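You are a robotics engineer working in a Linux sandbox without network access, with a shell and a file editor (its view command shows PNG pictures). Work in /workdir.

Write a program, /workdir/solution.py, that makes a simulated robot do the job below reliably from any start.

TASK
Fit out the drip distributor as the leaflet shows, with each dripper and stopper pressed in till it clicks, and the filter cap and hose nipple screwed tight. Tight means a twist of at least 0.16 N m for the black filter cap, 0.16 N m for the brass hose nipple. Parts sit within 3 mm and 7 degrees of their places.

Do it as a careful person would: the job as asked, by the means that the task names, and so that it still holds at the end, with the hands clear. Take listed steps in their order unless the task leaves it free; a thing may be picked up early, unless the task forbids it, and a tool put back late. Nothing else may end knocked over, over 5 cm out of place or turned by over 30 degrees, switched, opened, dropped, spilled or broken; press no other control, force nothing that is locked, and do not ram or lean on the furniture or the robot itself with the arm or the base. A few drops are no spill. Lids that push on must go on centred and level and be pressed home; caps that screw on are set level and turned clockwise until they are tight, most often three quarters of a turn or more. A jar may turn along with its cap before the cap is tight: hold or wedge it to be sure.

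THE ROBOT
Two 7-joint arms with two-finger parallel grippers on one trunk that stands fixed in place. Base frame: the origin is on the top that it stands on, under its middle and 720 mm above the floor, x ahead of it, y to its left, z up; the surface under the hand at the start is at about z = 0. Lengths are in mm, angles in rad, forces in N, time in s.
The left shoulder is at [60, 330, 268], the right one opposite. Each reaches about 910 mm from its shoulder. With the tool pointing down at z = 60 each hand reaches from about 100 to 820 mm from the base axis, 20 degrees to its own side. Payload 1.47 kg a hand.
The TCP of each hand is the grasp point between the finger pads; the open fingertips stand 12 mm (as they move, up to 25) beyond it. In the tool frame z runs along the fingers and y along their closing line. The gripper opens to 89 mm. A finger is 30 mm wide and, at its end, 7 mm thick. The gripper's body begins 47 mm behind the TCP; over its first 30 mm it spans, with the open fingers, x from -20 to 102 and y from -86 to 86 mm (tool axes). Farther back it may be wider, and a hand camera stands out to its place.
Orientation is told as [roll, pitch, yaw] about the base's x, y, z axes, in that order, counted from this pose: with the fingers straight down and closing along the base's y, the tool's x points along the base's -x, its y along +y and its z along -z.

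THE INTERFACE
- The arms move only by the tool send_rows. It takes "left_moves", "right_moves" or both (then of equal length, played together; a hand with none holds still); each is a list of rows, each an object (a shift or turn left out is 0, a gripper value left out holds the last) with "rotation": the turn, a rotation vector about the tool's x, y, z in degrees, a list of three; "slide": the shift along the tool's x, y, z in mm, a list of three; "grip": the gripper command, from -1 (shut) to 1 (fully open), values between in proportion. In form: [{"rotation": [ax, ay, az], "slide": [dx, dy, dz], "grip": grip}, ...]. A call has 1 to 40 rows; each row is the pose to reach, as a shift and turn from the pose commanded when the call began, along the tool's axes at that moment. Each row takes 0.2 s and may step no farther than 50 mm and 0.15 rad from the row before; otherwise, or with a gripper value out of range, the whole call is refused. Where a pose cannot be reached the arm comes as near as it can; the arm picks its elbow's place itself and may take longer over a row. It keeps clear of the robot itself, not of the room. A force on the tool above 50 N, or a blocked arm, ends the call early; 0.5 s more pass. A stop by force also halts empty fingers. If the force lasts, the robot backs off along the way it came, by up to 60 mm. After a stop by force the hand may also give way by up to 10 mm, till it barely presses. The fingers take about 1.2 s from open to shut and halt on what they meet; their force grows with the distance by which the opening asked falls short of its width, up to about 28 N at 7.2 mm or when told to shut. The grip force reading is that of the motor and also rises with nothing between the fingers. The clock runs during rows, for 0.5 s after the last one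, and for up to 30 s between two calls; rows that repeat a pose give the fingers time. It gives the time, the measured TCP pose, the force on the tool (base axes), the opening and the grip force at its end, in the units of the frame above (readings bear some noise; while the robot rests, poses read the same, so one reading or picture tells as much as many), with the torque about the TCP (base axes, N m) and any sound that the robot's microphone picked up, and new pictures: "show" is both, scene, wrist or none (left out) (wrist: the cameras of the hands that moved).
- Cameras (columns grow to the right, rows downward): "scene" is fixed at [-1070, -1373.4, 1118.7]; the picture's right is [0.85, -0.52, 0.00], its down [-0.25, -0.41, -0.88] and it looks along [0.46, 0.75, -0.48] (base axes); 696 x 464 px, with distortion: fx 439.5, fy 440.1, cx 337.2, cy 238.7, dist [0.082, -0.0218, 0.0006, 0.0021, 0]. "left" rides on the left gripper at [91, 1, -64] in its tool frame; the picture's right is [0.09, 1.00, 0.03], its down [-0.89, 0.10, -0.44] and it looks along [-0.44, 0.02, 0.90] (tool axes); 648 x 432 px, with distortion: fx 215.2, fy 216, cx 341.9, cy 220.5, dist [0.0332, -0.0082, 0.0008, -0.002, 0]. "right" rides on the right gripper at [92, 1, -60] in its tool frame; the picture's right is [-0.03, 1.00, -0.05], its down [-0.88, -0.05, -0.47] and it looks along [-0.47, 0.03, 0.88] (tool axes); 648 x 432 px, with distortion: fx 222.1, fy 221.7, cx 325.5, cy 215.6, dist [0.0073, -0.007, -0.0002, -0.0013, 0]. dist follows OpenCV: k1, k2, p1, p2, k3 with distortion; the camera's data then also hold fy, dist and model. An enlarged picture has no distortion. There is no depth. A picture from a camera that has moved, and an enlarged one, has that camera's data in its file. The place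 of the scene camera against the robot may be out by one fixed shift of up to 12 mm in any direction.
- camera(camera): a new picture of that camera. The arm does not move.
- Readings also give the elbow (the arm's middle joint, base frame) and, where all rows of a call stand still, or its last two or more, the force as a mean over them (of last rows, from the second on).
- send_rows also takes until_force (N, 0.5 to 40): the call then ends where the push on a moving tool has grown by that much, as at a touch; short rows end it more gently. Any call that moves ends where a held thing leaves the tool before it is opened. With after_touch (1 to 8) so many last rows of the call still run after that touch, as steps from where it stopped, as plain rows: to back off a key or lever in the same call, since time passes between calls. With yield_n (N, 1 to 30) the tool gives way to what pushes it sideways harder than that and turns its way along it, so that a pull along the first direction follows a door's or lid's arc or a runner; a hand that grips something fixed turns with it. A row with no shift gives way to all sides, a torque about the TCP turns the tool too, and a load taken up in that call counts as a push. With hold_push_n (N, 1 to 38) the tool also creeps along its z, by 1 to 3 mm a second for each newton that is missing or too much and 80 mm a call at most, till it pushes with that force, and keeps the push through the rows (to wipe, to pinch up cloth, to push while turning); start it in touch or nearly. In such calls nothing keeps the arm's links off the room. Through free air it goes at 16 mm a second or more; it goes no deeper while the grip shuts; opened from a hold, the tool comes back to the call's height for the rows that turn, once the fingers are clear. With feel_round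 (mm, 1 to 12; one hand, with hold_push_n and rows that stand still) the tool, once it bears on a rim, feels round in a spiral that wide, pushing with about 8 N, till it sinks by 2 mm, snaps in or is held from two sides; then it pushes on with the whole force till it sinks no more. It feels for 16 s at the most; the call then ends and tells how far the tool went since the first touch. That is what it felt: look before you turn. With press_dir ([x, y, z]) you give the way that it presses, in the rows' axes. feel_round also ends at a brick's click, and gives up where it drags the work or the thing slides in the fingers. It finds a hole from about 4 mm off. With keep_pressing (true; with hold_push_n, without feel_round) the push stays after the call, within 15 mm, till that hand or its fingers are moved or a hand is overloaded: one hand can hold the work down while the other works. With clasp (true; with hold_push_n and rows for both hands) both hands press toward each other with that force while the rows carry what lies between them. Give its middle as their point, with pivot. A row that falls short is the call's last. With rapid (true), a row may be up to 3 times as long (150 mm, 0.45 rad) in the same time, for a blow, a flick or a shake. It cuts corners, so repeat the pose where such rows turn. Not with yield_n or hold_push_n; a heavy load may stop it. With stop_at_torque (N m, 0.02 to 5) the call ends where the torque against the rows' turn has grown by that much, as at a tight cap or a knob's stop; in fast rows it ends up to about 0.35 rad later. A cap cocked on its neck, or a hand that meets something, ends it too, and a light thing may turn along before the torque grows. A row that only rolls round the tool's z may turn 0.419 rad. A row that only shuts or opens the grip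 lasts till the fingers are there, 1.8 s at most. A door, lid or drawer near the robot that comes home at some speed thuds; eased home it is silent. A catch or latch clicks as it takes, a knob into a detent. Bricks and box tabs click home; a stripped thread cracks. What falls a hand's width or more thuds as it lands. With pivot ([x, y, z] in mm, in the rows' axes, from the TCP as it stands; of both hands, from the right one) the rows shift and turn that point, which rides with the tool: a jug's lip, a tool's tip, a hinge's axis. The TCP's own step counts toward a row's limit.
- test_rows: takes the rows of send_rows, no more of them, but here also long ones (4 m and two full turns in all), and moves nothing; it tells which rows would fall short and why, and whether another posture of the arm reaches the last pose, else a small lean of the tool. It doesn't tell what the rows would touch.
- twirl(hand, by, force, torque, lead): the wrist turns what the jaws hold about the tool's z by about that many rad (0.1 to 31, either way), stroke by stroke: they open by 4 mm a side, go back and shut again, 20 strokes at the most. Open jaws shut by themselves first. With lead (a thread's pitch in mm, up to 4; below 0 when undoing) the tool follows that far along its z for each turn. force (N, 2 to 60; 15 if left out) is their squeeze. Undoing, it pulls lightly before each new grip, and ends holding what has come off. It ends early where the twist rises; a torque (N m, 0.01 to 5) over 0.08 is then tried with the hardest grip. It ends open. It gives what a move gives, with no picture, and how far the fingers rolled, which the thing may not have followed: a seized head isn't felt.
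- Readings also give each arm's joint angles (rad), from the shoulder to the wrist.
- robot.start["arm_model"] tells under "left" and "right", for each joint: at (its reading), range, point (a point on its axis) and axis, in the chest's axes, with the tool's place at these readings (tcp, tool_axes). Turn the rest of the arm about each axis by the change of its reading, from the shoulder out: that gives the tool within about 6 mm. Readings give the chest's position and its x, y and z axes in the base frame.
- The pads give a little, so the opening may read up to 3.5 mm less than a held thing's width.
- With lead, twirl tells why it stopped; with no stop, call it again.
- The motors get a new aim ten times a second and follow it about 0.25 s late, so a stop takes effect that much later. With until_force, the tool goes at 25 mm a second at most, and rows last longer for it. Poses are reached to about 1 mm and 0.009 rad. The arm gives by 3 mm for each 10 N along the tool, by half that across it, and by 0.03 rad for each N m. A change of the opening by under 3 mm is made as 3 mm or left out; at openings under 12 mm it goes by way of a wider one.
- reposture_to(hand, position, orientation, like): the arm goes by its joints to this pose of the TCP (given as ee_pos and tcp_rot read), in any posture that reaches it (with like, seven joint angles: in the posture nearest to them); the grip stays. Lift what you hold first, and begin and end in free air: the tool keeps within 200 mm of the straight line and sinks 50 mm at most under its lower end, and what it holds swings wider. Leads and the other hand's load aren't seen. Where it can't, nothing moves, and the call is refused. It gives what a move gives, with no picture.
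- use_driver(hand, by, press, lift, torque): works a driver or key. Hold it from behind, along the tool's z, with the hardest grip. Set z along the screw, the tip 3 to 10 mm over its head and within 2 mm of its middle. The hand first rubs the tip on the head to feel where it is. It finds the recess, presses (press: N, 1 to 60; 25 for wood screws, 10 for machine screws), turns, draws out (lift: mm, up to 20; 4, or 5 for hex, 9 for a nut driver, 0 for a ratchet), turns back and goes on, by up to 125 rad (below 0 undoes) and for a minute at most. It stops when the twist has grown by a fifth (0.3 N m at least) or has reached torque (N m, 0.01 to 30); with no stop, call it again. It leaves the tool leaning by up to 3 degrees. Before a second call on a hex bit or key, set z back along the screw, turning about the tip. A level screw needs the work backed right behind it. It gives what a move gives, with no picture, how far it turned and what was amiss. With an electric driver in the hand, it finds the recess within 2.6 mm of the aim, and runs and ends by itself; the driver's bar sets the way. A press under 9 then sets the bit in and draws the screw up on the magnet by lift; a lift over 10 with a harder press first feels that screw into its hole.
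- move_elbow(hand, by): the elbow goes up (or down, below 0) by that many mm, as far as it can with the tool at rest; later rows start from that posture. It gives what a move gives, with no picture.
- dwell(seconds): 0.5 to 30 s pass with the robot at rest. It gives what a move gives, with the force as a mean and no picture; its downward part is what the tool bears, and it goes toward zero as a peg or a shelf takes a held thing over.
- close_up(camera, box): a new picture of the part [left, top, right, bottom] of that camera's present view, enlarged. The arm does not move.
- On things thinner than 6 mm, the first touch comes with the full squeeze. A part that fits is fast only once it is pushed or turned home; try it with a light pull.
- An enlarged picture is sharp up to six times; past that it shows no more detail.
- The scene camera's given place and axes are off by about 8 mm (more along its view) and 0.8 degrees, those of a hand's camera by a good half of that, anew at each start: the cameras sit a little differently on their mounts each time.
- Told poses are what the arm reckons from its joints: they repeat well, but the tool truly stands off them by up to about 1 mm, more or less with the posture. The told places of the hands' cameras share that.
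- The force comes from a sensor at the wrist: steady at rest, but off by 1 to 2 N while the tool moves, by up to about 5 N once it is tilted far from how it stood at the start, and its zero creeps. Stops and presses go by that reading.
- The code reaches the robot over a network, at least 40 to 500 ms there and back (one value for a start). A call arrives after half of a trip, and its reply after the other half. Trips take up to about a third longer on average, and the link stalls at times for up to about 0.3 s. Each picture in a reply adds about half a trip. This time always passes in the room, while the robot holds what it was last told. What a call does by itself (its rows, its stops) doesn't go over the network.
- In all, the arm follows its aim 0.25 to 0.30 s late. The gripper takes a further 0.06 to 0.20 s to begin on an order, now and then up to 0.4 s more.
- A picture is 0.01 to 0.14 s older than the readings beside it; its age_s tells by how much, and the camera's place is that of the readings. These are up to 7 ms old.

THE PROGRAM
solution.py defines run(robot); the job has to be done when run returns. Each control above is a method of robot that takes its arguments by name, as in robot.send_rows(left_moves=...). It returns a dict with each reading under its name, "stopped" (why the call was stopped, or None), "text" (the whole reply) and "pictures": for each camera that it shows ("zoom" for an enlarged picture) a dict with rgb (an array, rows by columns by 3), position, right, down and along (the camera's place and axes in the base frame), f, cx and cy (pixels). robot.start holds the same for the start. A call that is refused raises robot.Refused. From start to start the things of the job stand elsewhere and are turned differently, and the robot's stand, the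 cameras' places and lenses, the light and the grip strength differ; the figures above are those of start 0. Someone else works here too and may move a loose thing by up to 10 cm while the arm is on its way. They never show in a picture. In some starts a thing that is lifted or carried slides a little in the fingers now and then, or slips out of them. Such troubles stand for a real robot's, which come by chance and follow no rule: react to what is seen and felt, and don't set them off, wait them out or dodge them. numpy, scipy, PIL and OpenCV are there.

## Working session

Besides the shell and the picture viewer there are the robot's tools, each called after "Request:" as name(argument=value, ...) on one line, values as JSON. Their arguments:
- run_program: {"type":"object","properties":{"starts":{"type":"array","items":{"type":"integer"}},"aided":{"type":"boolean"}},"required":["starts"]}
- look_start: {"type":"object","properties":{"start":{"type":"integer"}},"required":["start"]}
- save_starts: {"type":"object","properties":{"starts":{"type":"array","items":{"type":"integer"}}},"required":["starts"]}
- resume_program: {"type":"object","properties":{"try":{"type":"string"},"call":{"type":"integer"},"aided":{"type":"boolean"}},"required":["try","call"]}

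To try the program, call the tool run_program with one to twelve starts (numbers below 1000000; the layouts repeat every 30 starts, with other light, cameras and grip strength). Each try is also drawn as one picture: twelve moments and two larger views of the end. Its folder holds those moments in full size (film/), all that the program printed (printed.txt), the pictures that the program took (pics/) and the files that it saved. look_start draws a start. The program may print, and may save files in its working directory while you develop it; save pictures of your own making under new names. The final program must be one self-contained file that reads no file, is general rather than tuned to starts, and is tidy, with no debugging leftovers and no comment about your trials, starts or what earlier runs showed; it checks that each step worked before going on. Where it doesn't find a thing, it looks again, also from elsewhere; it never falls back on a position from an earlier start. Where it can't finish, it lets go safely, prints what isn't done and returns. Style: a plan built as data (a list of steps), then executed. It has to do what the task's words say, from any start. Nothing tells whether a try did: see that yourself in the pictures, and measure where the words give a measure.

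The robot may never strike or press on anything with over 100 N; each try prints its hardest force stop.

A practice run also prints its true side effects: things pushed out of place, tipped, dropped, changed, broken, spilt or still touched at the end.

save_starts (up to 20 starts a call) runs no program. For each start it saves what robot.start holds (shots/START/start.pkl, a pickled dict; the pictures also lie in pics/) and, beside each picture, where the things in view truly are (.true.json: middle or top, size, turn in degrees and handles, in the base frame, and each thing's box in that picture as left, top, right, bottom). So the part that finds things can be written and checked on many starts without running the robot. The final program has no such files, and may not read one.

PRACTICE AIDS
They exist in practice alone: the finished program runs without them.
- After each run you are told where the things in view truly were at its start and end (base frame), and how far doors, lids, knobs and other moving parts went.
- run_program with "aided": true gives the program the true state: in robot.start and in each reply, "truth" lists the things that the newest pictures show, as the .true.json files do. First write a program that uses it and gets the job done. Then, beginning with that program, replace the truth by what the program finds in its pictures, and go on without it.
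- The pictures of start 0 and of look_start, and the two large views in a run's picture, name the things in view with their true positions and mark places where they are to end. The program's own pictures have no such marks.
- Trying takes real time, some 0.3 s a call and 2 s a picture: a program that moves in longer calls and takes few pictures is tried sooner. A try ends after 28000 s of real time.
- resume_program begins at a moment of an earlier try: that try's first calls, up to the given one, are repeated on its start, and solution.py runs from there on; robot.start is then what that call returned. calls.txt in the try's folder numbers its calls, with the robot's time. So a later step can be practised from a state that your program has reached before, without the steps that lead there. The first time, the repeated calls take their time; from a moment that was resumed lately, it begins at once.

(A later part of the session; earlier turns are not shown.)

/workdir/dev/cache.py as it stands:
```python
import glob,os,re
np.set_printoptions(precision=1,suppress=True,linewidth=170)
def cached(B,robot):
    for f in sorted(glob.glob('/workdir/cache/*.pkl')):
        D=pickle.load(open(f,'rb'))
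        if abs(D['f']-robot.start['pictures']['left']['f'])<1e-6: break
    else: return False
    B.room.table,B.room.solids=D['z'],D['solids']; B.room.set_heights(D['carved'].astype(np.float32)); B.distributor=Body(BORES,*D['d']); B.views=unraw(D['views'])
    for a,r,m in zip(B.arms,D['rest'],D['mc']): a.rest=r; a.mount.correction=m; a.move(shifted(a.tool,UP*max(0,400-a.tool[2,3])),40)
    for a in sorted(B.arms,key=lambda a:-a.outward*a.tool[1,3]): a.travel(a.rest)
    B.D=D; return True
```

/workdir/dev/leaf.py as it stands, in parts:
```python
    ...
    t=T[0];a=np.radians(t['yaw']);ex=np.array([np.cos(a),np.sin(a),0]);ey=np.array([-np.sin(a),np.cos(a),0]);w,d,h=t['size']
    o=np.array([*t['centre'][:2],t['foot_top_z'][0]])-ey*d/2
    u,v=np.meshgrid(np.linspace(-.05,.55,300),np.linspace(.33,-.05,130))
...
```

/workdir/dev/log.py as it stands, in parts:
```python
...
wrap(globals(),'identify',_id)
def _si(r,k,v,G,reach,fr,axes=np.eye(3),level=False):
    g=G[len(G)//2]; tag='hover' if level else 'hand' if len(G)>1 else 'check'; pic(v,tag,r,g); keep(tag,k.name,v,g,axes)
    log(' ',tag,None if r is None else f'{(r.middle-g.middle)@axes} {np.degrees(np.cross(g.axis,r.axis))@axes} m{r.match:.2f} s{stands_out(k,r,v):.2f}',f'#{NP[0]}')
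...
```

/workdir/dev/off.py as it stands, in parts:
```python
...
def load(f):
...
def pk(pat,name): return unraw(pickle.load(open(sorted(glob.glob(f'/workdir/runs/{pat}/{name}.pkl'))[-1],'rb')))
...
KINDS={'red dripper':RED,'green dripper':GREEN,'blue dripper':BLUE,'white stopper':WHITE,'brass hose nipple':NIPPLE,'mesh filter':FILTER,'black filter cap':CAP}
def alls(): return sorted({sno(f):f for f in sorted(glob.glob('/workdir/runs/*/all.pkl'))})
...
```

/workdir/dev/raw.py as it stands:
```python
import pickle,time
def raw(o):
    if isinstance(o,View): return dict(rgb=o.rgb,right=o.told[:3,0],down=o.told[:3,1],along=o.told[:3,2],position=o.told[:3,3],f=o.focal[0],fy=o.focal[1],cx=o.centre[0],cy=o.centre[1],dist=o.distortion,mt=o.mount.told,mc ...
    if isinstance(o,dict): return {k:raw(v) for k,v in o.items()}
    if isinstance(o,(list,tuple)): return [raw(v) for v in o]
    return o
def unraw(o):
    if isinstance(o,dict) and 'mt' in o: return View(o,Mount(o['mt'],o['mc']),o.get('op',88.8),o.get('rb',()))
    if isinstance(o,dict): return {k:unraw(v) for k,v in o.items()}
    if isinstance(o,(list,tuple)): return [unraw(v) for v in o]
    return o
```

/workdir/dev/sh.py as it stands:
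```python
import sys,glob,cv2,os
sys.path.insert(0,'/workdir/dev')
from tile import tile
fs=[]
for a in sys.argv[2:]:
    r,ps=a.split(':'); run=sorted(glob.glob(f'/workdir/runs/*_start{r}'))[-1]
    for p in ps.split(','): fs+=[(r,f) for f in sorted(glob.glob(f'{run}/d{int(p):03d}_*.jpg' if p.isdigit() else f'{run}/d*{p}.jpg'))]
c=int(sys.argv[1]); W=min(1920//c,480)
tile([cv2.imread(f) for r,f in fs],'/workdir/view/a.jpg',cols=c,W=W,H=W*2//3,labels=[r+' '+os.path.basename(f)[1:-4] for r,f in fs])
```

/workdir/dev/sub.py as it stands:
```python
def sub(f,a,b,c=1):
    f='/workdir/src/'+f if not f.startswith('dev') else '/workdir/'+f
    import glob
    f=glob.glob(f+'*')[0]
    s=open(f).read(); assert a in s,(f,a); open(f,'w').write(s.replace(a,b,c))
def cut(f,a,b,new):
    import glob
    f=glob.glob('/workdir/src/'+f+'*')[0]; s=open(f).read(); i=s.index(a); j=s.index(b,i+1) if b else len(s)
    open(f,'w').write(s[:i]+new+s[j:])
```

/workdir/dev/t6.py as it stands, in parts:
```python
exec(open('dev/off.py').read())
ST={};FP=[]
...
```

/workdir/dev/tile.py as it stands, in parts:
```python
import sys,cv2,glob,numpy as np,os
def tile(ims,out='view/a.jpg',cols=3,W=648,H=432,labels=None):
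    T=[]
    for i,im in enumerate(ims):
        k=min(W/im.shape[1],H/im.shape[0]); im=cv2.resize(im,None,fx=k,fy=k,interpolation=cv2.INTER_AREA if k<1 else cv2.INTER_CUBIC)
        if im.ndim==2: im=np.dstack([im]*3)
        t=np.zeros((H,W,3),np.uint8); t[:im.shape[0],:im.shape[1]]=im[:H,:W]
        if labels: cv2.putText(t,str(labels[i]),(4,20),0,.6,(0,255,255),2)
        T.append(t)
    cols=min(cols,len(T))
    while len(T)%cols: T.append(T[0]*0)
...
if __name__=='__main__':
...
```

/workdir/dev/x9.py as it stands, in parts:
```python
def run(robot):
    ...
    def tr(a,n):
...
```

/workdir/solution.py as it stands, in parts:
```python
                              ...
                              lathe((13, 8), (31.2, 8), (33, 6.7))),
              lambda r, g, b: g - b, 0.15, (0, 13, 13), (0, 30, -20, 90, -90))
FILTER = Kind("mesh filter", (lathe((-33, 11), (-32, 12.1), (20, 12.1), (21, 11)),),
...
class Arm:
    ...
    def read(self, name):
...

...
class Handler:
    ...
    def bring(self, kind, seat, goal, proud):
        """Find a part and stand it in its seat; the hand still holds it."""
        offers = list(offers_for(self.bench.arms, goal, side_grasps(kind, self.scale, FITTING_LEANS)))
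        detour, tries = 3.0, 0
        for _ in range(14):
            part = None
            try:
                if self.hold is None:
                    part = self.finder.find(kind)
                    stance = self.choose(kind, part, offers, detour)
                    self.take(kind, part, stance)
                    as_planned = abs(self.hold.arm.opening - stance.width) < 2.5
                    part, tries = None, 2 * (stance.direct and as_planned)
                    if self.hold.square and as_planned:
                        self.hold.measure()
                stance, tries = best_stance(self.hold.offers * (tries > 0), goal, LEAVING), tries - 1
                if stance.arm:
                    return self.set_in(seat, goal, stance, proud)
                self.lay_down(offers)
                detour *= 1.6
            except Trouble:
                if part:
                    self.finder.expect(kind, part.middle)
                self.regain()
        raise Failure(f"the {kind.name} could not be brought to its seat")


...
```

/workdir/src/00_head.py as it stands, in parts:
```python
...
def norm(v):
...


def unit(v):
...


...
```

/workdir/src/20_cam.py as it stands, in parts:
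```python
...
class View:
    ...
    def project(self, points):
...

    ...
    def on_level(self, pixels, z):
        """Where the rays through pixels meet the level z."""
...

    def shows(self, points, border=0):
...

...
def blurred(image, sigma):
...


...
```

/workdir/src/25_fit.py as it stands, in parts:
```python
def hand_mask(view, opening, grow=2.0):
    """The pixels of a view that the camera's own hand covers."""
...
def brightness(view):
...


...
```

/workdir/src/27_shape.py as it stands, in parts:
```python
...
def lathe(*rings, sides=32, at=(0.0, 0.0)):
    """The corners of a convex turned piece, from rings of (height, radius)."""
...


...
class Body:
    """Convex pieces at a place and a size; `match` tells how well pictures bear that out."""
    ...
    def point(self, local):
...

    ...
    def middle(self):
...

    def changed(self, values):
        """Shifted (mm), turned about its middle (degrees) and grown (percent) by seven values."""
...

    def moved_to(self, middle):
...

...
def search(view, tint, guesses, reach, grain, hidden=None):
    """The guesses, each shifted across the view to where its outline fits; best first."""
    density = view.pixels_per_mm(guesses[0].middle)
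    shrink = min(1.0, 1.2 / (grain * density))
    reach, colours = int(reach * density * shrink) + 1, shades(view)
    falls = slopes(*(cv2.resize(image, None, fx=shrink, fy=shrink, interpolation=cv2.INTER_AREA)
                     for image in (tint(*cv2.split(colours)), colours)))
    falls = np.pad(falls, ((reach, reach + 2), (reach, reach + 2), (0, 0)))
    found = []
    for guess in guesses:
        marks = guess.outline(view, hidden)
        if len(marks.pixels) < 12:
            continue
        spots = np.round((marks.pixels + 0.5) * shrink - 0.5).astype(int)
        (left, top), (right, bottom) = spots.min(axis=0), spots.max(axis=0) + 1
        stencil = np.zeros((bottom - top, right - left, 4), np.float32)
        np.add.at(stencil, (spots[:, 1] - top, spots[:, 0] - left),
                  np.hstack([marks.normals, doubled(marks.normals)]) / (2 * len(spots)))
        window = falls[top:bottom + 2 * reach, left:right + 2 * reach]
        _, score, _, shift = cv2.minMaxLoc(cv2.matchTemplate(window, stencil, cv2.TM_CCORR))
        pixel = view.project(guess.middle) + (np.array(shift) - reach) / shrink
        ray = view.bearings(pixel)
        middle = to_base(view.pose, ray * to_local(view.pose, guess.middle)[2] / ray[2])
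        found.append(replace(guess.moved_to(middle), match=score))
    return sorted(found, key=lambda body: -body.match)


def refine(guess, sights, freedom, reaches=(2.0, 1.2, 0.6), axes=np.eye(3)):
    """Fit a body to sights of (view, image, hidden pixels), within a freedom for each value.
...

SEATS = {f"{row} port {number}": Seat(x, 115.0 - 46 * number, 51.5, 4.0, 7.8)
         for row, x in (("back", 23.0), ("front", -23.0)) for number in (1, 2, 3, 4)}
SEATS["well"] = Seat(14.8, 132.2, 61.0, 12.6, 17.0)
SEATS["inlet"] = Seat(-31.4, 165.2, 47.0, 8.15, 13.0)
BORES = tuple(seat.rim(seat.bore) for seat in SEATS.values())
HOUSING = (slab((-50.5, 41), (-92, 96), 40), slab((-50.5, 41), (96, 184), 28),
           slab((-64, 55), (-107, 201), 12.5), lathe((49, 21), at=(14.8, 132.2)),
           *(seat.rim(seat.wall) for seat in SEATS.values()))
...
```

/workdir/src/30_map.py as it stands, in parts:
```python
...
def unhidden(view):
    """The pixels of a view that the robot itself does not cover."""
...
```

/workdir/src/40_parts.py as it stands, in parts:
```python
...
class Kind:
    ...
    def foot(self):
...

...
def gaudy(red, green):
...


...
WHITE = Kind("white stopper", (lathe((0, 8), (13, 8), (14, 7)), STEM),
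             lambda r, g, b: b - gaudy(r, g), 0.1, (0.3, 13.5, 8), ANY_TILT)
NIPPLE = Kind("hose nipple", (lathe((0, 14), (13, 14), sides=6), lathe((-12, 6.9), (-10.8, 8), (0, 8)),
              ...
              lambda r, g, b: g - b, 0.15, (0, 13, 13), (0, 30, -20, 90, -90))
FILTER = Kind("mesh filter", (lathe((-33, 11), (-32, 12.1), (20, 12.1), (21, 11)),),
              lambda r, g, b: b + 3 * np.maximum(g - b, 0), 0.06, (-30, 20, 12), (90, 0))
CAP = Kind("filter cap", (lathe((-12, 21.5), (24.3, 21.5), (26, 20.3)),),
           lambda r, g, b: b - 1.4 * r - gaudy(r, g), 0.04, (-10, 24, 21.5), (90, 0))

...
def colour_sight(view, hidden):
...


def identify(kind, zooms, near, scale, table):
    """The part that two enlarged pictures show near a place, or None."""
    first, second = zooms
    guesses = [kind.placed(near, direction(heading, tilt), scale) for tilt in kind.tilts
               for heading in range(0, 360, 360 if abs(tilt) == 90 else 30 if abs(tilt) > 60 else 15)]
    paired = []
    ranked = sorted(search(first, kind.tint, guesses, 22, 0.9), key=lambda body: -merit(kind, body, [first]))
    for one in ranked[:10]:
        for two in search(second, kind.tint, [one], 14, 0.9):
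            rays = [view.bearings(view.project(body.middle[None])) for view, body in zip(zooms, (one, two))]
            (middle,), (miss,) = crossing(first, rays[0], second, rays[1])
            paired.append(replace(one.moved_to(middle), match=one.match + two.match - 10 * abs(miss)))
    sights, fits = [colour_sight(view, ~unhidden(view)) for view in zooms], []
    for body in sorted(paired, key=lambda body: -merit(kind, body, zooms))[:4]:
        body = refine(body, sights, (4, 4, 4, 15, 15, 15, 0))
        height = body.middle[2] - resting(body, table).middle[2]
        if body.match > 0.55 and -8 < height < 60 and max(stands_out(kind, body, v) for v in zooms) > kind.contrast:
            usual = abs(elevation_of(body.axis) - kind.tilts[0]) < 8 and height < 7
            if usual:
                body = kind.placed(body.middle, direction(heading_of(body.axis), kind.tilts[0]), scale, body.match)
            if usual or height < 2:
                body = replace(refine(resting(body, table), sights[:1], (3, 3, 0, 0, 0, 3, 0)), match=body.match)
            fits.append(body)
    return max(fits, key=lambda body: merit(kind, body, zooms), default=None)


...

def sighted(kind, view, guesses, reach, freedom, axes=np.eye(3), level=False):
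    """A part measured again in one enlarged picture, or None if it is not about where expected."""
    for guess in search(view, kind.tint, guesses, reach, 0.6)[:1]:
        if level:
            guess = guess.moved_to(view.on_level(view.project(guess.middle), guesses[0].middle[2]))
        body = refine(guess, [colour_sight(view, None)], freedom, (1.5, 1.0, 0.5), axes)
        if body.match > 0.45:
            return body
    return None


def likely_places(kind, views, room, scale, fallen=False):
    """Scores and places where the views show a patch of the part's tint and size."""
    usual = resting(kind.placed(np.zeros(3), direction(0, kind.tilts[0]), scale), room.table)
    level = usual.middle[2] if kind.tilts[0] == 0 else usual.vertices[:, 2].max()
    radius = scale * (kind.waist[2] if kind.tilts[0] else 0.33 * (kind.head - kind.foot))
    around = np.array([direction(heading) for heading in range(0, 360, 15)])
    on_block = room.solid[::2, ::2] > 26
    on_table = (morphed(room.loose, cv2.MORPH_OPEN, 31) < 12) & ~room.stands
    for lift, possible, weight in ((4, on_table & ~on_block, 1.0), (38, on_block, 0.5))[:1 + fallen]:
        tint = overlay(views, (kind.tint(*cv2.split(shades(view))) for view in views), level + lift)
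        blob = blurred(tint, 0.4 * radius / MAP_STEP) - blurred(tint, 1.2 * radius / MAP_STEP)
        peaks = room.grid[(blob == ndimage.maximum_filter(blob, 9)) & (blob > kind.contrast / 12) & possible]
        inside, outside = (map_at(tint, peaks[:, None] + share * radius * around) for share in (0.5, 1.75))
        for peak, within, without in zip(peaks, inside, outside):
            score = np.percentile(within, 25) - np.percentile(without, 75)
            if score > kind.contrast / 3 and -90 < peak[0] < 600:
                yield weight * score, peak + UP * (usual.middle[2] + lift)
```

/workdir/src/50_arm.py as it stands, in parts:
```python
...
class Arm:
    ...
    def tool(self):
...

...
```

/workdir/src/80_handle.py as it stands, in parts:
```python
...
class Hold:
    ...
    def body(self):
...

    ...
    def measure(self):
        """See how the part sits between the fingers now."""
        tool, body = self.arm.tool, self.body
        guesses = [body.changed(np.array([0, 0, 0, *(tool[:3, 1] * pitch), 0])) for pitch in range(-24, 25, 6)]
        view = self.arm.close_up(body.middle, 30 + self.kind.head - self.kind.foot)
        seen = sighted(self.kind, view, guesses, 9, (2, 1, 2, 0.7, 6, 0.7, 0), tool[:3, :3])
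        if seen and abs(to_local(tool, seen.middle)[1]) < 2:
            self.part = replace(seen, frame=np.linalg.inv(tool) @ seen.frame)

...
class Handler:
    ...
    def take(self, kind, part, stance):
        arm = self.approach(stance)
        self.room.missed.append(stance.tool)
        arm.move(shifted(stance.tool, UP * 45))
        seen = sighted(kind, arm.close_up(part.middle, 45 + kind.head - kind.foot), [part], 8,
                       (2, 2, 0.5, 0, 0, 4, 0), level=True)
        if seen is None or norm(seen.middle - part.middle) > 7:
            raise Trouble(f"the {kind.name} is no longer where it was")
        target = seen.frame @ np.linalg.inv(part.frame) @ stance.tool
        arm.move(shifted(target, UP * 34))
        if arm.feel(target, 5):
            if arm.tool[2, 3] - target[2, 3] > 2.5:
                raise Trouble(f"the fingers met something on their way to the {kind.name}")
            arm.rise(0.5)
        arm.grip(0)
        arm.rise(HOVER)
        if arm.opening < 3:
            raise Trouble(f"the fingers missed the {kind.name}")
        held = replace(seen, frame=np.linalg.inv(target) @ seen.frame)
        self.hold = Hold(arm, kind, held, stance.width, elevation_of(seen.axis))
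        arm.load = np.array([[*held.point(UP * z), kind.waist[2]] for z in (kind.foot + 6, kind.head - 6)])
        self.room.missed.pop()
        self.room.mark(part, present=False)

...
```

View /workdir/view/a.jpg

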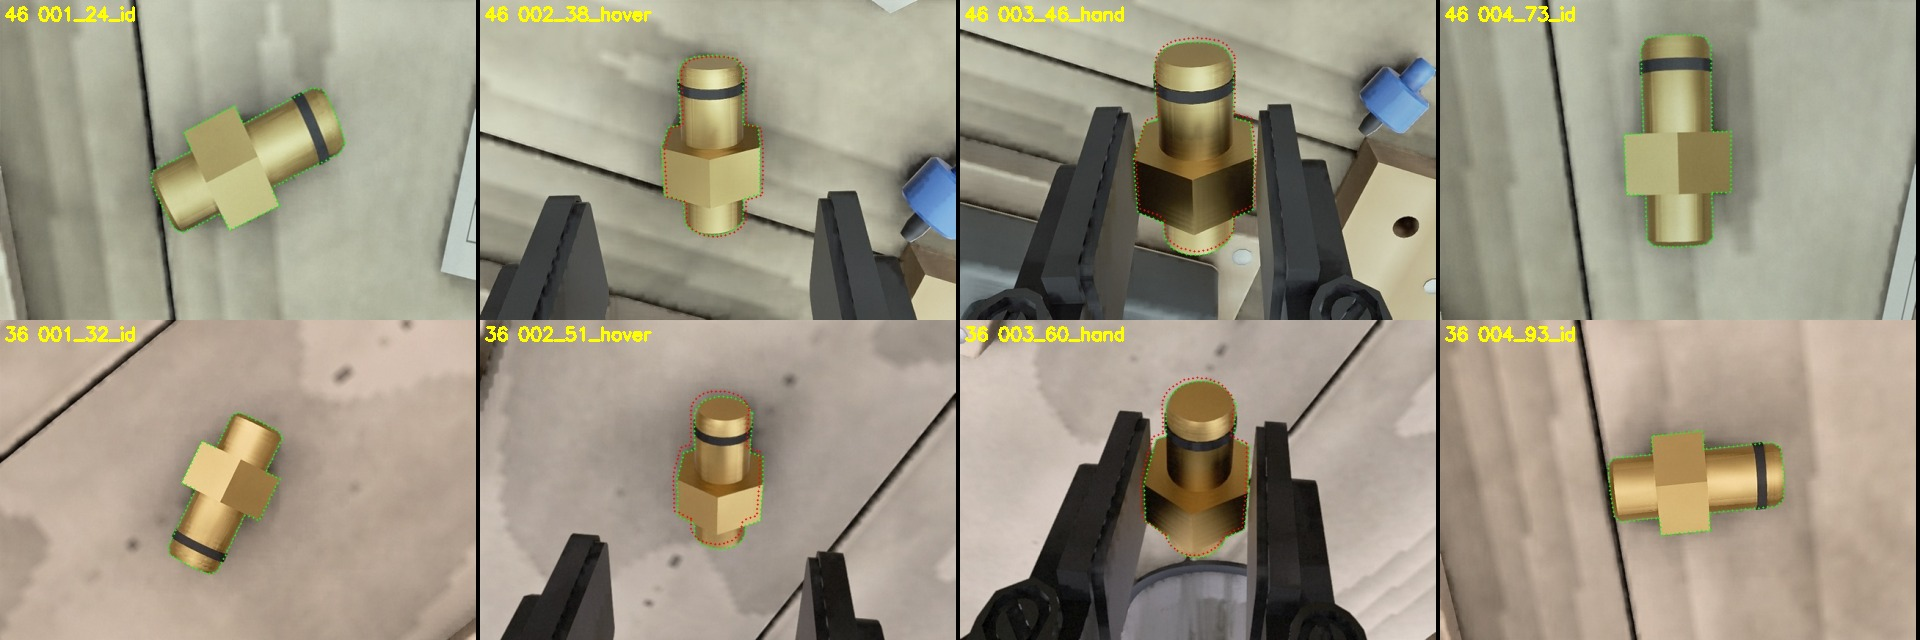

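```bash
cd /workdir && python - <<'E'
exec(open('dev/sub.py').read())
sub('40','(0, 13, 13)','(0, 13, 14)')
sub('80','as_planned = abs(self.hold.arm.opening - stance.width) < 2.5','as_planned = 0.83 < self.hold.arm.opening / stance.width < 1.1')
sub('80','part, tries = None, 2 * (stance.direct and as_planned)','part, tries = None, 2 if stance.direct and as_planned else 0')
sub('80','self.hold.offers * (tries > 0)','self.hold.offers if tries > 0 else []')
E
cat src/*.py dev/raw.py dev/cache.py dev/log.py dev/x9.py > solution.py
```

```text
(no output)
```

Request:
run_program(starts=[46], aided=true)

```text
start 46: the program ran to its end; ended at 1059 s after 608 calls; force stops 1, the hardest at 50 N; side effects: none; picture: runs/019_start46/film.png
truly, at the start (base frame, mm): mesh filter middle [82.0, 736.0, 19.0], turned 106.0 degrees; red dripper middle [442.0, 221.0, 1.0], turned 178.0 degrees; green dripper middle [2.0, 203.0, 1.0], turned 103.0 degrees; red dripper middle [169.0, 128.0, 1.0], turned 96.0 degrees; blue dripper middle [379.0, 267.0, 1.0], turned -13.0 degrees; white stopper middle [271.0, 100.0, -1.0], turned 93.0 degrees; red dripper middle [210.0, 263.0, 8.0], turned 48.0 degrees; blue dripper middle [380.0, 200.0, 1.0], turned -24.0 degrees; black filter cap middle [326.0, 477.0, 11.0], turned 93.0 degrees; brass hose nipple middle [367.0, 337.0, 3.0], turned 114.0 degrees; drip distributor leaflet middle [551.0, 503.0, 126.0], turned -99.0 degrees; pump piston leaflet middle [532.0, -7.0, 126.0], turned -86.0 degrees; black piston nut middle [391.0, -17.0, -2.0], turned -91.0 degrees; red valve disc middle [303.0, 20.0, -4.0], turned -61.0 degrees; steel hoop middle [378.0, 825.0, -1.0], turned -57.0 degrees; new leather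 middle [367.0, -227.0, -3.0], turned -122.0 degrees
truly, at the end (base frame, mm): red dripper middle [442.0, 221.0, 1.0], turned 178.0 degrees; green dripper middle [2.0, 203.0, 1.0], turned 103.0 degrees; white stopper middle [129.0, 250.0, -1.0], turned 16.0 degrees; red dripper middle [169.0, 128.0, 1.0], turned 96.0 degrees; blue dripper middle [379.0, 267.0, 1.0], turned -13.0 degrees; white stopper middle [271.0, 100.0, -1.0], turned 93.0 degrees; red dripper middle [210.0, 263.0, 8.0], turned 48.0 degrees; blue dripper middle [380.0, 200.0, 1.0], turned -24.0 degrees; black filter cap middle [242.0, 533.0, 64.0], turned -118.0 degrees; brass hose nipple middle [191.0, 564.0, 53.0], turned -78.0 degrees; drip distributor leaflet middle [551.0, 503.0, 126.0], turned -99.0 degrees; steel hoop middle [378.0, 825.0, -1.0], turned -57.0 degrees; pressing plate middle [188.0, 876.0, 36.0], turned -135.0 degrees
```

```bash
cd /workdir && tail -n +13 runs/019_*/log.txt
```

```text
79 TROUBLE the hose nipple is no longer where it was
89 identify hose nipple [368.6 371.7   3. ] None #6
97 identify hose nipple [386. 438.   7.] [384.6 439.1   3. ] h88 e0 m0.92 #7
97  choose left 7.87 rough phi90 skew0 play16
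102   hover [-0.2  0.2 -0. ] [0.  0.  0.2] m0.91 s0.38 #8
109   took -0.25
109   hand [-0.7  0.1  0.3] [ 0.  -0.7  0.2] m0.88 s0.39 #9
116   touch 3 [-0.2 -0.3  3.4]
119   laid
126 identify hose nipple [380. 552.   3.] [379.9 551.6   3. ] h90 e0 m0.93 #10
126  choose left 4.58 direct phi-45 skew-0 play16
134   hover [ 0.1  1.3 -0.5] [ 0.   0.  -0.2] m0.89 s0.38 #11
141   took -0.25
141   hand [-1.3 -0.2 -0. ] [-0.2 -0.8  0.2] m0.95 s0.41 #12
147   hand [ 0.4 -0.   0. ] [-0.2 -0.4  0.2] m0.92 s0.29 #13
147   seat [ 0.7 -1.8  2. ] #14
155   touch 4 [-0.3  0.  10.4]
155   TRUE [([191.0, 564.0, 59.0], 30.0, 0)]
158   TRUE [([191.0, 564.0, 59.0], 30.0, 0)]
158 screw 1.45
183   twirl {'hand': 'left', 'by': 6.0, 'force': 20, 'torque': 0.1, 'lead': 2.5} [190.8 563.8  85.1] ['fingers rolled: 6.004', 'strokes: 3']
183   TRUE [([191.0, 564.0, 57.0], 48.0, 0)]
218   twirl {'hand': 'left', 'by': 6.0, 'force': 20, 'torque': 0.1, 'lead': 2.5} [191.2 563.9  83.5] ['fingers rolled: 6.004', 'strokes: 3']
218   TRUE [([191.0, 564.0, 56.0], 69.0, 0)]
238   twirl {'hand': 'left', 'by': 6.0, 'force': 20, 'torque': 0.25, 'lead': 2.5} [190.9 563.8  81.8] ['fingers rolled: 6.004', 'strokes: 3']
238   TRUE [([191.0, 564.0, 54.0], 86.0, 0)]
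262   twirl {'hand': 'left', 'by': 6.0, 'force': 20, 'torque': 0.4, 'lead': 2.5} [190.7 563.3  80.9] ['fingers rolled: 2.618', 'strokes: 3', 'stopped: it turns too hard, or the strokes slip, at about 0.28 N m']
262   STOP twirl it turns too hard, or the strokes slip, at about 0.28 N m [ 0.  -0.3  0.1]
262   TRUE [([191.0, 564.0, 53.0], -78.0, 0)]
274 GOAL [242.6 533.2  48.3]
289 identify mesh filter [ 18.  188.   22.8] None #16
296 identify mesh filter [234.  236.   22.8] [251.5 240.9  16.7] h1 e4 m0.58 #17
296  choose right 5.68 rough phi75 skew0 play10
314   hover [ 1.2 -1.1  0.1] [-0.2 -0.   2.3] m0.63 s0.08 #18
320 TROUBLE the fingers missed the mesh filter
337 identify mesh filter [251.5 240.9  16.7] None #19
345 identify mesh filter [ 54.  248.   22.8] [ 36.2 248.6  10.8] h0 e2 m0.56 #20
345  choose right 8.94 rough phi-110 skew-72 play16
367 TROUBLE the right hand fell short: out of reach
384 identify mesh filter [ 36.2 248.6  10.8] None #21
396 identify mesh filter [ 82.  734.   22.8] [ 82.6 734.8  18.8] h-140 e90 m0.76 #22
396  choose left 1.96 direct phi30 skew0 play16
406   hover [-0.3  0.4 -0.1] [-0. -0. -0.] m0.75 s0.22 #23
413   took 0.02
413   hand [-6.6 -0.6 -6.6] [ 0.  25.7  0. ] m0.55 s0.27 #24
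418 TROUBLE reposture_to was refused: it found no way there; nothing moved
418 TROUBLE reposture_to was refused: it found no way there; nothing moved
421 TROUBLE reposture_to was refused: it found no way there; nothing moved
431   touch 3 [-0.4  0.1 12.3]
434   laid
443 identify mesh filter [200.  672.   18.8] [207.8 650.7   2.8] h110 e-0 m0.98 #25
443  choose left 4.17 direct phi65 skew-0 play16
451   hover [ 1.4 -1.8  0.4] [ 0.  -0.  -0.1] m0.92 s0.30 #26
458   took -0.28
458   hand [ 3.3 -0.5  0.5] [ 0.  -4.5  0. ] m0.64 s0.57 #27
464 TROUBLE reposture_to was refused: it found no way there; nothing moved
464 TROUBLE reposture_to was refused: it found no way there; nothing moved
473   touch 3 [-0.2  0.4  7. ]
476   laid
485 identify mesh filter [212.  672.   18.8] [212.4 672.1  18.8] h16 e90 m0.96 #28
485  choose left 1.96 direct phi30 skew-0 play16
493   hover [ 0.   0.1 -0.2] [-0. -0.  0.] m0.94 s0.37 #29
500   took 0.02
500   hand [-2.9  1.3 -5. ] [  0.4 -12.4   0.2] m0.52 s0.03 #30
508   touch 3 [-0.  -0.2  6.8]
512   laid
520 identify mesh filter [212.  672.   18.8] [223.1 675.7  18.8] h25 e90 m0.92 #31
520  choose left 1.96 direct phi30 skew0 play16
528   hover [ 0.2  0.2 -0.5] [-0. -0.  0.] m0.88 s0.35 #32
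534   took 0.02
534   hand [-0.6  1.3 -2.4] [ 0.5 -5.6  0.3] m0.51 s-0.08 #33
542   touch 3 [-0.2  0.4  6.6]
546   laid
552 identify mesh filter [356.  564.   18.8] [360.1 561.7  18.8] h21 e90 m0.97 #34
552  choose left 2.02 direct phi30 skew-0 play16
559   hover [ 0.1 -0.2 -0.5] [-0. -0.  0.] m0.96 s0.43 #35
566   took 0.02
566   hand [-1.7  2.1 -2.5] [-0.6 -7.6 -0.3] m0.47 s0.12 #36
570   hand [-7.2  0.2 -6.5] [-0.1 25.4 -0.1] m0.58 s0.61 #37
570   seat [-0.4 -0.5  1.7] #38
577   touch 4 [-0.1 -0.4 40.7]
585   push 9 {'feel_round': 4} [262.9 521.1 112.1] [ 0.4 -0.1  0.5] [1.4, -0.3, -3.3]
585 TROUBLE the mesh filter did not go into its seat
587 TROUBLE reposture_to was refused: it found no way there; nothing moved
592 TROUBLE reposture_to was refused: it found no way there; nothing moved
594 TROUBLE reposture_to was refused: it found no way there; nothing moved
602   touch 3 [0.  0.4 1.8]
605   laid
612 identify mesh filter [356.  564.   18.8] [335.2 548.6   2.7] h135 e1 m0.90 #39
612  choose left 9.17 direct phi75 skew-0 play6
618   hover [-0.1  0.3  0.6] [-0.   0.  -0.1] m0.97 s0.41 #40
624   took -0.28
624   hand [ 0.7 -1.1  0.3] [ 0.  -0.6  0.2] m0.56 s0.18 #41
632   touch 3 [ 0.6 -0.3  4.4]
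635   laid
642 identify mesh filter [404.  636.    2.7] [408.1 635.3   2.8] h88 e-0 m0.97 #42
642  choose left 3.6 direct phi65 skew-0 play16
648   hover [ 0.2 -1.3 -0.2] [-0.  -0.  -0.3] m0.88 s0.16 #43
656   took -0.28
656   hand [8.3 1.3 4. ] [-0.  26.1 -0.1] m0.52 s-0.15 #44
661   hand [-8.9 -0.3 -4.2] [  0.7 -26.5   0.6] m0.65 s0.62 #45
661   seat [ 0.5 -1.1  1.6] #46
669   touch 4 [ 0.2  0.6 30.2]
675   push 9 {'feel_round': 4} [257.5 522.2  80.7] [1.  0.1 0. ] [0.5, -0.2, -28.2]
675   TRUE [([242.0, 532.0, 49.0], 47.0, 178)]
678   TRUE [([242.0, 532.0, 49.0], 47.0, 178)]
678 GOAL [242.6 533.2  62.1]
696 identify filter cap [  6.  260.   20.4] None #47
704 identify filter cap [328.  478.   20.4] [326.2 475.8  16.4] h-58 e90 m0.88 #48
704  choose left 1.53 direct phi30 skew-0 play16
710   hover [-0.4  0.1 -0.7] [ 0. -0. -0.] m0.83 s0.42 #49
718   took -0.24
718   hand [-0.6  0.4  0.3] [-0.3  0.  -0.2] m0.76 s0.35 #50
722   hand [ 0.2 -0.  -0.1] [-0.1 -0.1 -0.1] m0.80 s0.27 #51
722   seat [ 0.4 -0.9 -0.2] #52
728   touch 4 [ 0.1  0.4 16.4]
746   push 9 {'feel_round': 4} [248.2 529.8  93.7] [-14.3   1.5  11. ] [1.1, -0.2, 0.1]
746 TROUBLE the filter cap did not go into its seat
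751   hand [ 0.3 -0.2 -0.2] [-0.4 -1.2 -0.2] m0.78 s0.27 #53
751   seat [0. 0. 0.] #54
758   touch 4 [-0.4 -0.7 15.8]
764   push 9 {'feel_round': 4} [246.4 530.1  93.9] [ 0.7  0.5 -0.3] [-0.1, -0.1, 0.0]
764 TROUBLE the filter cap did not go into its seat
776   touch 3 [ 0.9  0.2 11.1]
779   laid
786 identify filter cap [380.  492.   16.4] [380.9 515.4  16.4] h-42 e90 m0.86 #55
786  choose left 1.66 direct phi15 skew0 play16
793   hover [ 0.1  0.5 -0.6] [ 0. -0. -0.] m0.86 s0.49 #56
800   took -1.04
800   hand [ 2.9  0.4 -0.6] [ 0.3 -6.4  0.1] m0.65 s0.40 #57
805   hand [ 0.3  0.2 -0.4] [ 0.  -0.9 -0. ] m0.67 s0.33 #58
805   seat [ 0.9 -0.8  0.1] #59
812   touch 4 [-0.5 -0.2 19.8]
820   STOP send_rows stopped in row 2 (left hand): the force on the tool passed its limit at 50 N (the readings are from after the stop); the commanded [ 0.4  0.  -0.7]
820   push 9 {'feel_round': 4} [248.5 530.2  95.2] [ 0.4  0.  -0.7] [-1.8, -0.5, -1.3]
820 TROUBLE the filter cap did not go into its seat
824   hand [-2.  -0.6 -1.2] [-0.2 -0.4 -0.1] m0.77 s0.29 #60
824   seat [ 0.6 -0.9 -0.2] #61
831   touch 4 [-0.2  0.1 15.4]
837   push 9 {'feel_round': 4} [247.3 531.1  91.2] [-0.1  0.   0.2] [-0.1, -0.1, 0.0]
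837 TROUBLE the filter cap did not go into its seat
846 TROUBLE reposture_to was refused: it found no way there; nothing moved
853   touch 3 [ 0.1 -0.   2.9]
856   laid
863 identify filter cap [ 92.  576.   16.4] [ 91.6 577.3  16.4] h32 e90 m0.89 #62
863  choose left 1.51 direct phi30 skew-0 play16
872   hover [ 0.2 -0.2 -0.9] [ 0.  0. -0.] m0.76 s0.41 #63
879   took -0.24
879   hand [ 1.2  0.  -0.1] [ 0.  -1.3  0. ] m0.71 s0.32 #64
885   hand [-0.2  0.   0.2] [-0.1 -0.  -0.1] m0.73 s0.18 #65
885   seat [-0.5 -0.8  0.3] #66
892   touch 4 [ 0.5  0.1 15.6]
910   push 9 {'feel_round': 4} [236.7 534.3  93.2] [ 2.6 -6.  10.1] [-0.2, 0.2, -0.3]
910 TROUBLE the filter cap did not go into its seat
915   hand [-0.1 -0.1  0.4] [-0.2 -1.1 -0.1] m0.82 s0.19 #67
915   seat [-0.7 -0.   1.9] #68
922   touch 4 [-0.7  0.  15.7]
928   push 9 {'feel_round': 4} [236.  534.2  93.4] [-1.3  0.1  0.2] [0.8, -0.8, -1.8]
928   TRUE [([242.0, 533.0, 75.0], -13.0, 0)]
932   TRUE [([242.0, 533.0, 75.0], -13.0, 0)]
932 screw 1.56
962   twirl {'hand': 'left', 'by': 6.0, 'force': 20, 'torque': 0.1, 'lead': 2.5} [242.3 532.3  90.1] ['stops so far: 1, the hardest at 50 N', 'fingers rolled: 6.004', 'strokes: 3']
962   TRUE [([242.0, 533.0, 72.0], 2.0, 0)]
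991   twirl {'hand': 'left', 'by': 6.0, 'force': 20, 'torque': 0.1, 'lead': 2.5} [242.3 532.7  87.7] ['stops so far: 1, the hardest at 50 N', 'fingers rolled: 6.004', 'strokes: 3']
991   TRUE [([242.0, 533.0, 68.0], 18.0, 0)]
1020   twirl {'hand': 'left', 'by': 6.0, 'force': 20, 'torque': 0.25, 'lead': 2.5} [242.4 532.1  85.5] ['stops so far: 1, the hardest at 50 N', 'fingers rolled: 6.004', 'strokes: 3']
1020   TRUE [([242.0, 533.0, 65.0], 34.0, 0)]
1047   twirl {'hand': 'left', 'by': 6.0, 'force': 20, 'torque': 0.4, 'lead': 2.5} [242.6 532.4  83.9] ['stops so far: 1, the hardest at 50 N', 'fingers rolled: 2.67', 'strokes: 3', 'stopped: the twist at the wrist rose to the torque asked for']
1047   STOP twirl the twist at the wrist rose to the torque asked for [ 0.5  0.  -0.1]
1047   TRUE [([242.0, 533.0, 64.0], -118.0, 0)]
```

```bash
cd /workdir && python dev/sh.py 5 46:17,20,22,24,25,26,27,30,40,44,14,15,38,52,69
```

```text
(no output)
```

View /workdir/view/a.jpg

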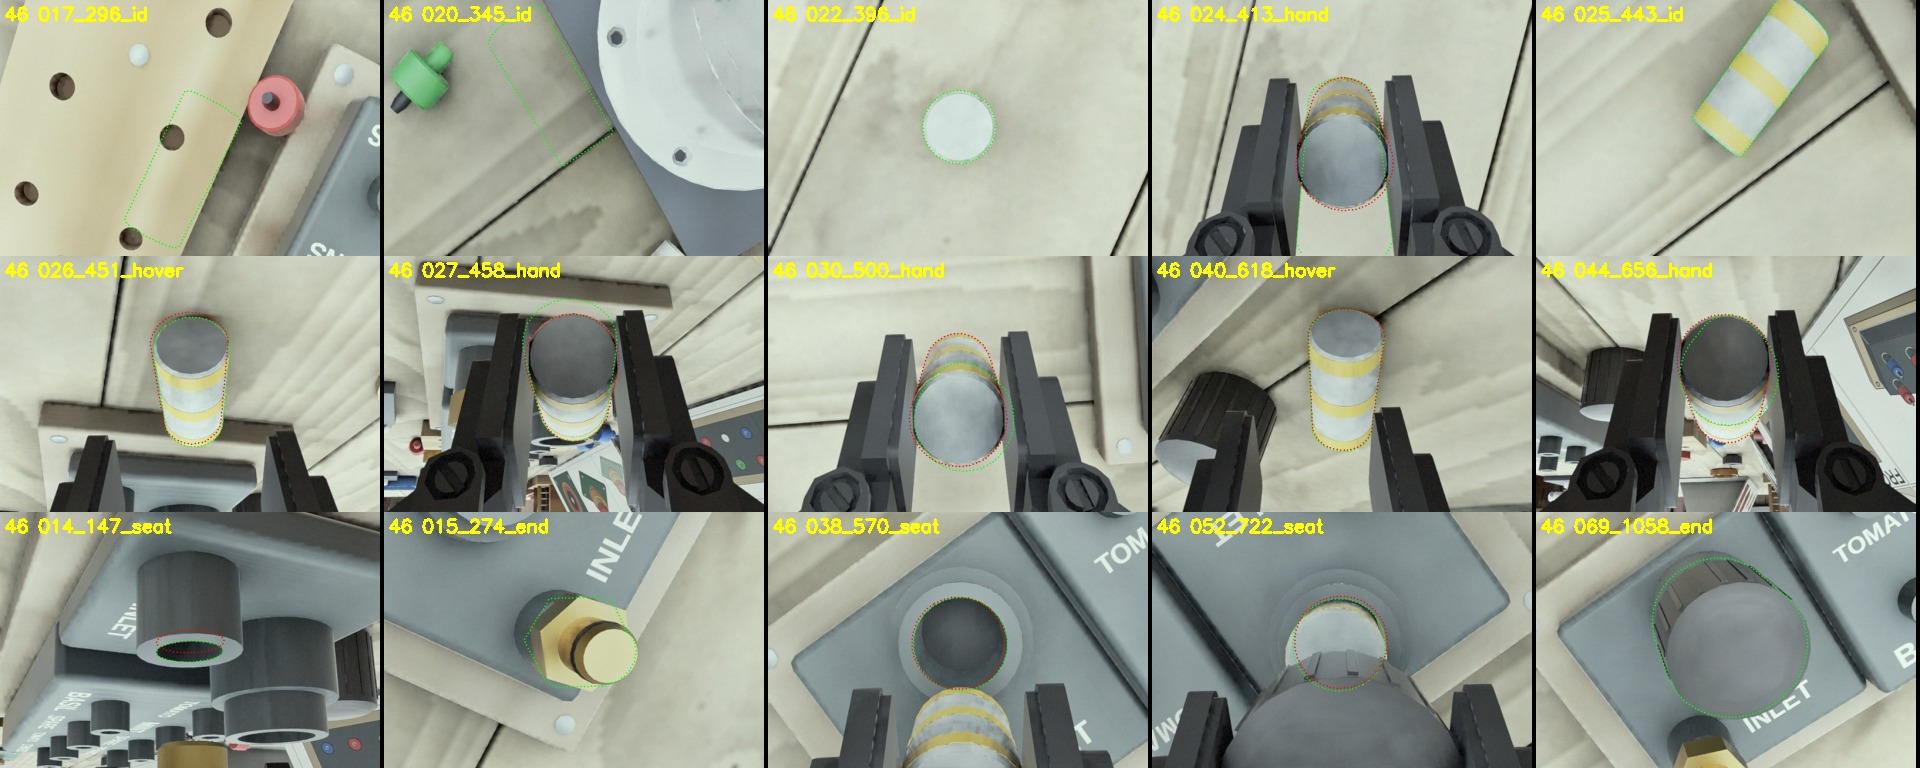

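```bash
cd /workdir && python - <<'E'
exec(open('dev/sub.py').read())
sub('27','51.5, 4.0, 7.8','52.0, 4.0, 7.8'); sub('27','61.0, 12.6','63.0, 12.6'); sub('27','47.0, 8.15','49.0, 8.15'); sub('27','lathe((49, 21)','lathe((51, 21)')
sub('40','lathe((-33, 11), (-32, 12.1), (20, 12.1), (21, 11))','lathe((-34.5, 11), (-33.5, 12.1), (18.5, 12.1), (19.5, 11))')
sub('40','np.maximum(g - b, 0), 0.06, (-30, 20, 12)','np.maximum(g - b, 0) - 3 * gaudy(r, g), 0.15, (-30, 18.5, 12)')
sub('40','gaudy(r, g), 0.1,','gaudy(r, g), 0.16,'); sub('40','gaudy(r, g), 0.04','gaudy(r, g), 0.07')
sub('40','body.match > 0.55 and','body.match > 0.68 and')
sub('27','''    falls = np.pad(falls,''','''    if hidden is not None:
        falls *= cv2.resize(np.float32(~hidden), falls.shape[1::-1])[..., None]
    falls = np.pad(falls,''')
cut('40','def sighted','def likely','''def sighted(kind, view, expected, freedom, reach, variants=(), level=False):
    """A part measured again in one enlarged picture, or None if it is not about where expected.

    The freedom is given in the tool's axes, or for a part that keeps its level in the base's."""
    axes = np.eye(3) if level else view.tool[:3, :3]
    finger_edges = hand_mask(view, view.opening, 1.2) & ~hand_mask(view, view.opening, -1.2)
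    starts = [expected] + search(view, kind.tint, [expected, *variants], reach, 0.6, finger_edges)[:2]
    if level:
        starts = [body.moved_to(view.on_level(view.project(body.middle), expected.middle[2])) for body in starts]
    fits = [refine(body, [colour_sight(view, finger_edges)], freedom, (2.0, 1.0, 0.5), axes) for body in starts]
    best = max(fits, key=lambda body: body.match - 0.025 * norm(body.vertices - expected.vertices).max())
    return best if best.match > 0.55 else None


''')
sub('80','''        guesses = [body.changed(np.array([0, 0, 0, *(tool[:3, 1] * pitch), 0])) for pitch in range(-24, 25, 6)]''','''        pitched = [body.changed(np.array([0, 0, 0, *(tool[:3, 1] * pitch), 0])) for pitch in range(-21, 22, 6)]''')
sub('80','sighted(self.kind, view, guesses, 9, (2, 1, 2, 0.7, 6, 0.7, 0), tool[:3, :3])','sighted(self.kind, view, body, (1, 0.5, 1, 0.4, 3, 0.4, 0), 9, pitched)')
sub('80','''45 + kind.head - kind.foot), [part], 8,
                       (2, 2, 0.5, 0, 0, 4, 0), level=True)''','''45 + kind.head - kind.foot), part,
                       (2, 2, 0.1, 0, 0, 4, 0), 8, level=True)''')
sub('dev/log','''def _si(r,k,v,G,reach,fr,axes=np.eye(3),level=False):
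    g=G[len(G)//2]; tag='hover' if level else 'hand' if len(G)>1 else 'check';''','''def _si(r,k,v,g,fr,reach,G=(),level=False):
    axes=np.eye(3) if level else v.tool[:3,:3]; tag='hover' if level else 'hand' if len(G)>1 else 'check';''')
E
cat > dev/t9.py <<'E'
exec(open('dev/off.py').read())
O=[]
for n in alls():
    D=pk(f'*t{n}','all'); sg=[(v,-blurred(brightness(v),.8),~unhidden(v)) for v in D['dz']]
    d=refine(Body(BORES[:8],*D['d']),sg,(5,5,3,0,0,2,2),(1.5,.7)); o=[]
    for p in BORES[8:]:
        b=replace(d,pieces=(p,)); r=refine(b,[s for s in sg if s[0].shows(b.vertices).all()],(5,5,0,0,0,0,3),(1.5,.7)); o+=[*((r.middle-b.middle)@d.frame[:3,:3])[:2],r.scale/d.scale]
    tz=np.mean([t['foot_top_z'][0] for t,_,_ in D['parts'] if t['name'][:2] in('me','br') or t['name'][:3]=='bla'])
    O.append(o+[d.frame[2,3]-tz,D['z']-tz])
print(np.median(O,0),np.std(O,0))
E
python dev/t9.py
cat > dev/t10.py <<'E'
exec(open('dev/off.py').read())
KN={k.name:k for k in KINDS.values()}; rng=np.random.default_rng(0); R={}
for f in sorted(sum((glob.glob(f'runs/{p}/k*_hand.pkl') for p in sys.argv[1:]),[])):
    n,v,g,ax=unraw(pickle.load(open(f,'rb'))); k=KN[n]; g=Body(k.pieces,*g)
    def m(b): return sighted(k,v,b,(1,.5,1,.4,3,.4,0),9,[b.changed(np.array([0,0,0,*(ax[:,1]*p),0])) for p in range(-21,22,6)])
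    r=m(g); foot=lambda b:b.point([0,0,k.foot]); lat=lambda a,b:norm(np.cross(foot(a)-foot(b),b.axis))
    s=m(g.changed(np.array([*(ax@(4*unit(rng.normal(size=3)*[1,0,1]))),*(ax[:,1]*rng.normal()*5),0])))
    R.setdefault(n,[]).append(f.split('/k')[1][:3]+(':None' if r is None else f':{r.match:.2f},{lat(r,g):.1f}')+('/None' if s is None else f'/{lat(s,r or g):.1f}'))
for n,v in R.items(): print(n,*v)
E
python dev/t10.py '019*'
```

```text
[ 0.37 -0.2   1.    0.77 -0.31  0.98 -0.51  0.03] [0.21 0.17 0.01 0.22 0.21 0.02 0.46 0.23]
hose nipple 003:0.89,0.6/0.0 009:0.85,0.1/0.1 012:0.94,1.1/0.0 013:0.92,0.2/0.0
mesh filter 024:0.87,0.3/0.3 027:0.84,0.8/None 030:0.76,0.5/0.7 033:0.77,0.2/0.4 036:0.83,2.1/0.3 037:0.83,0.6/0.4 041:0.96,1.3/0.7 044:0.80,0.3/6.8 045:0.60,0.3/4.6
filter cap 050:0.75,0.6/0.1 051:0.83,0.0/0.0 053:0.80,0.4/0.0 057:0.68,0.7/4.9 058:0.68,0.4/0.0 060:0.77,2.5/0.0 064:0.68,0.4/0.1 065:0.71,0.1/0.1 067:0.82,0.3/0.1
```

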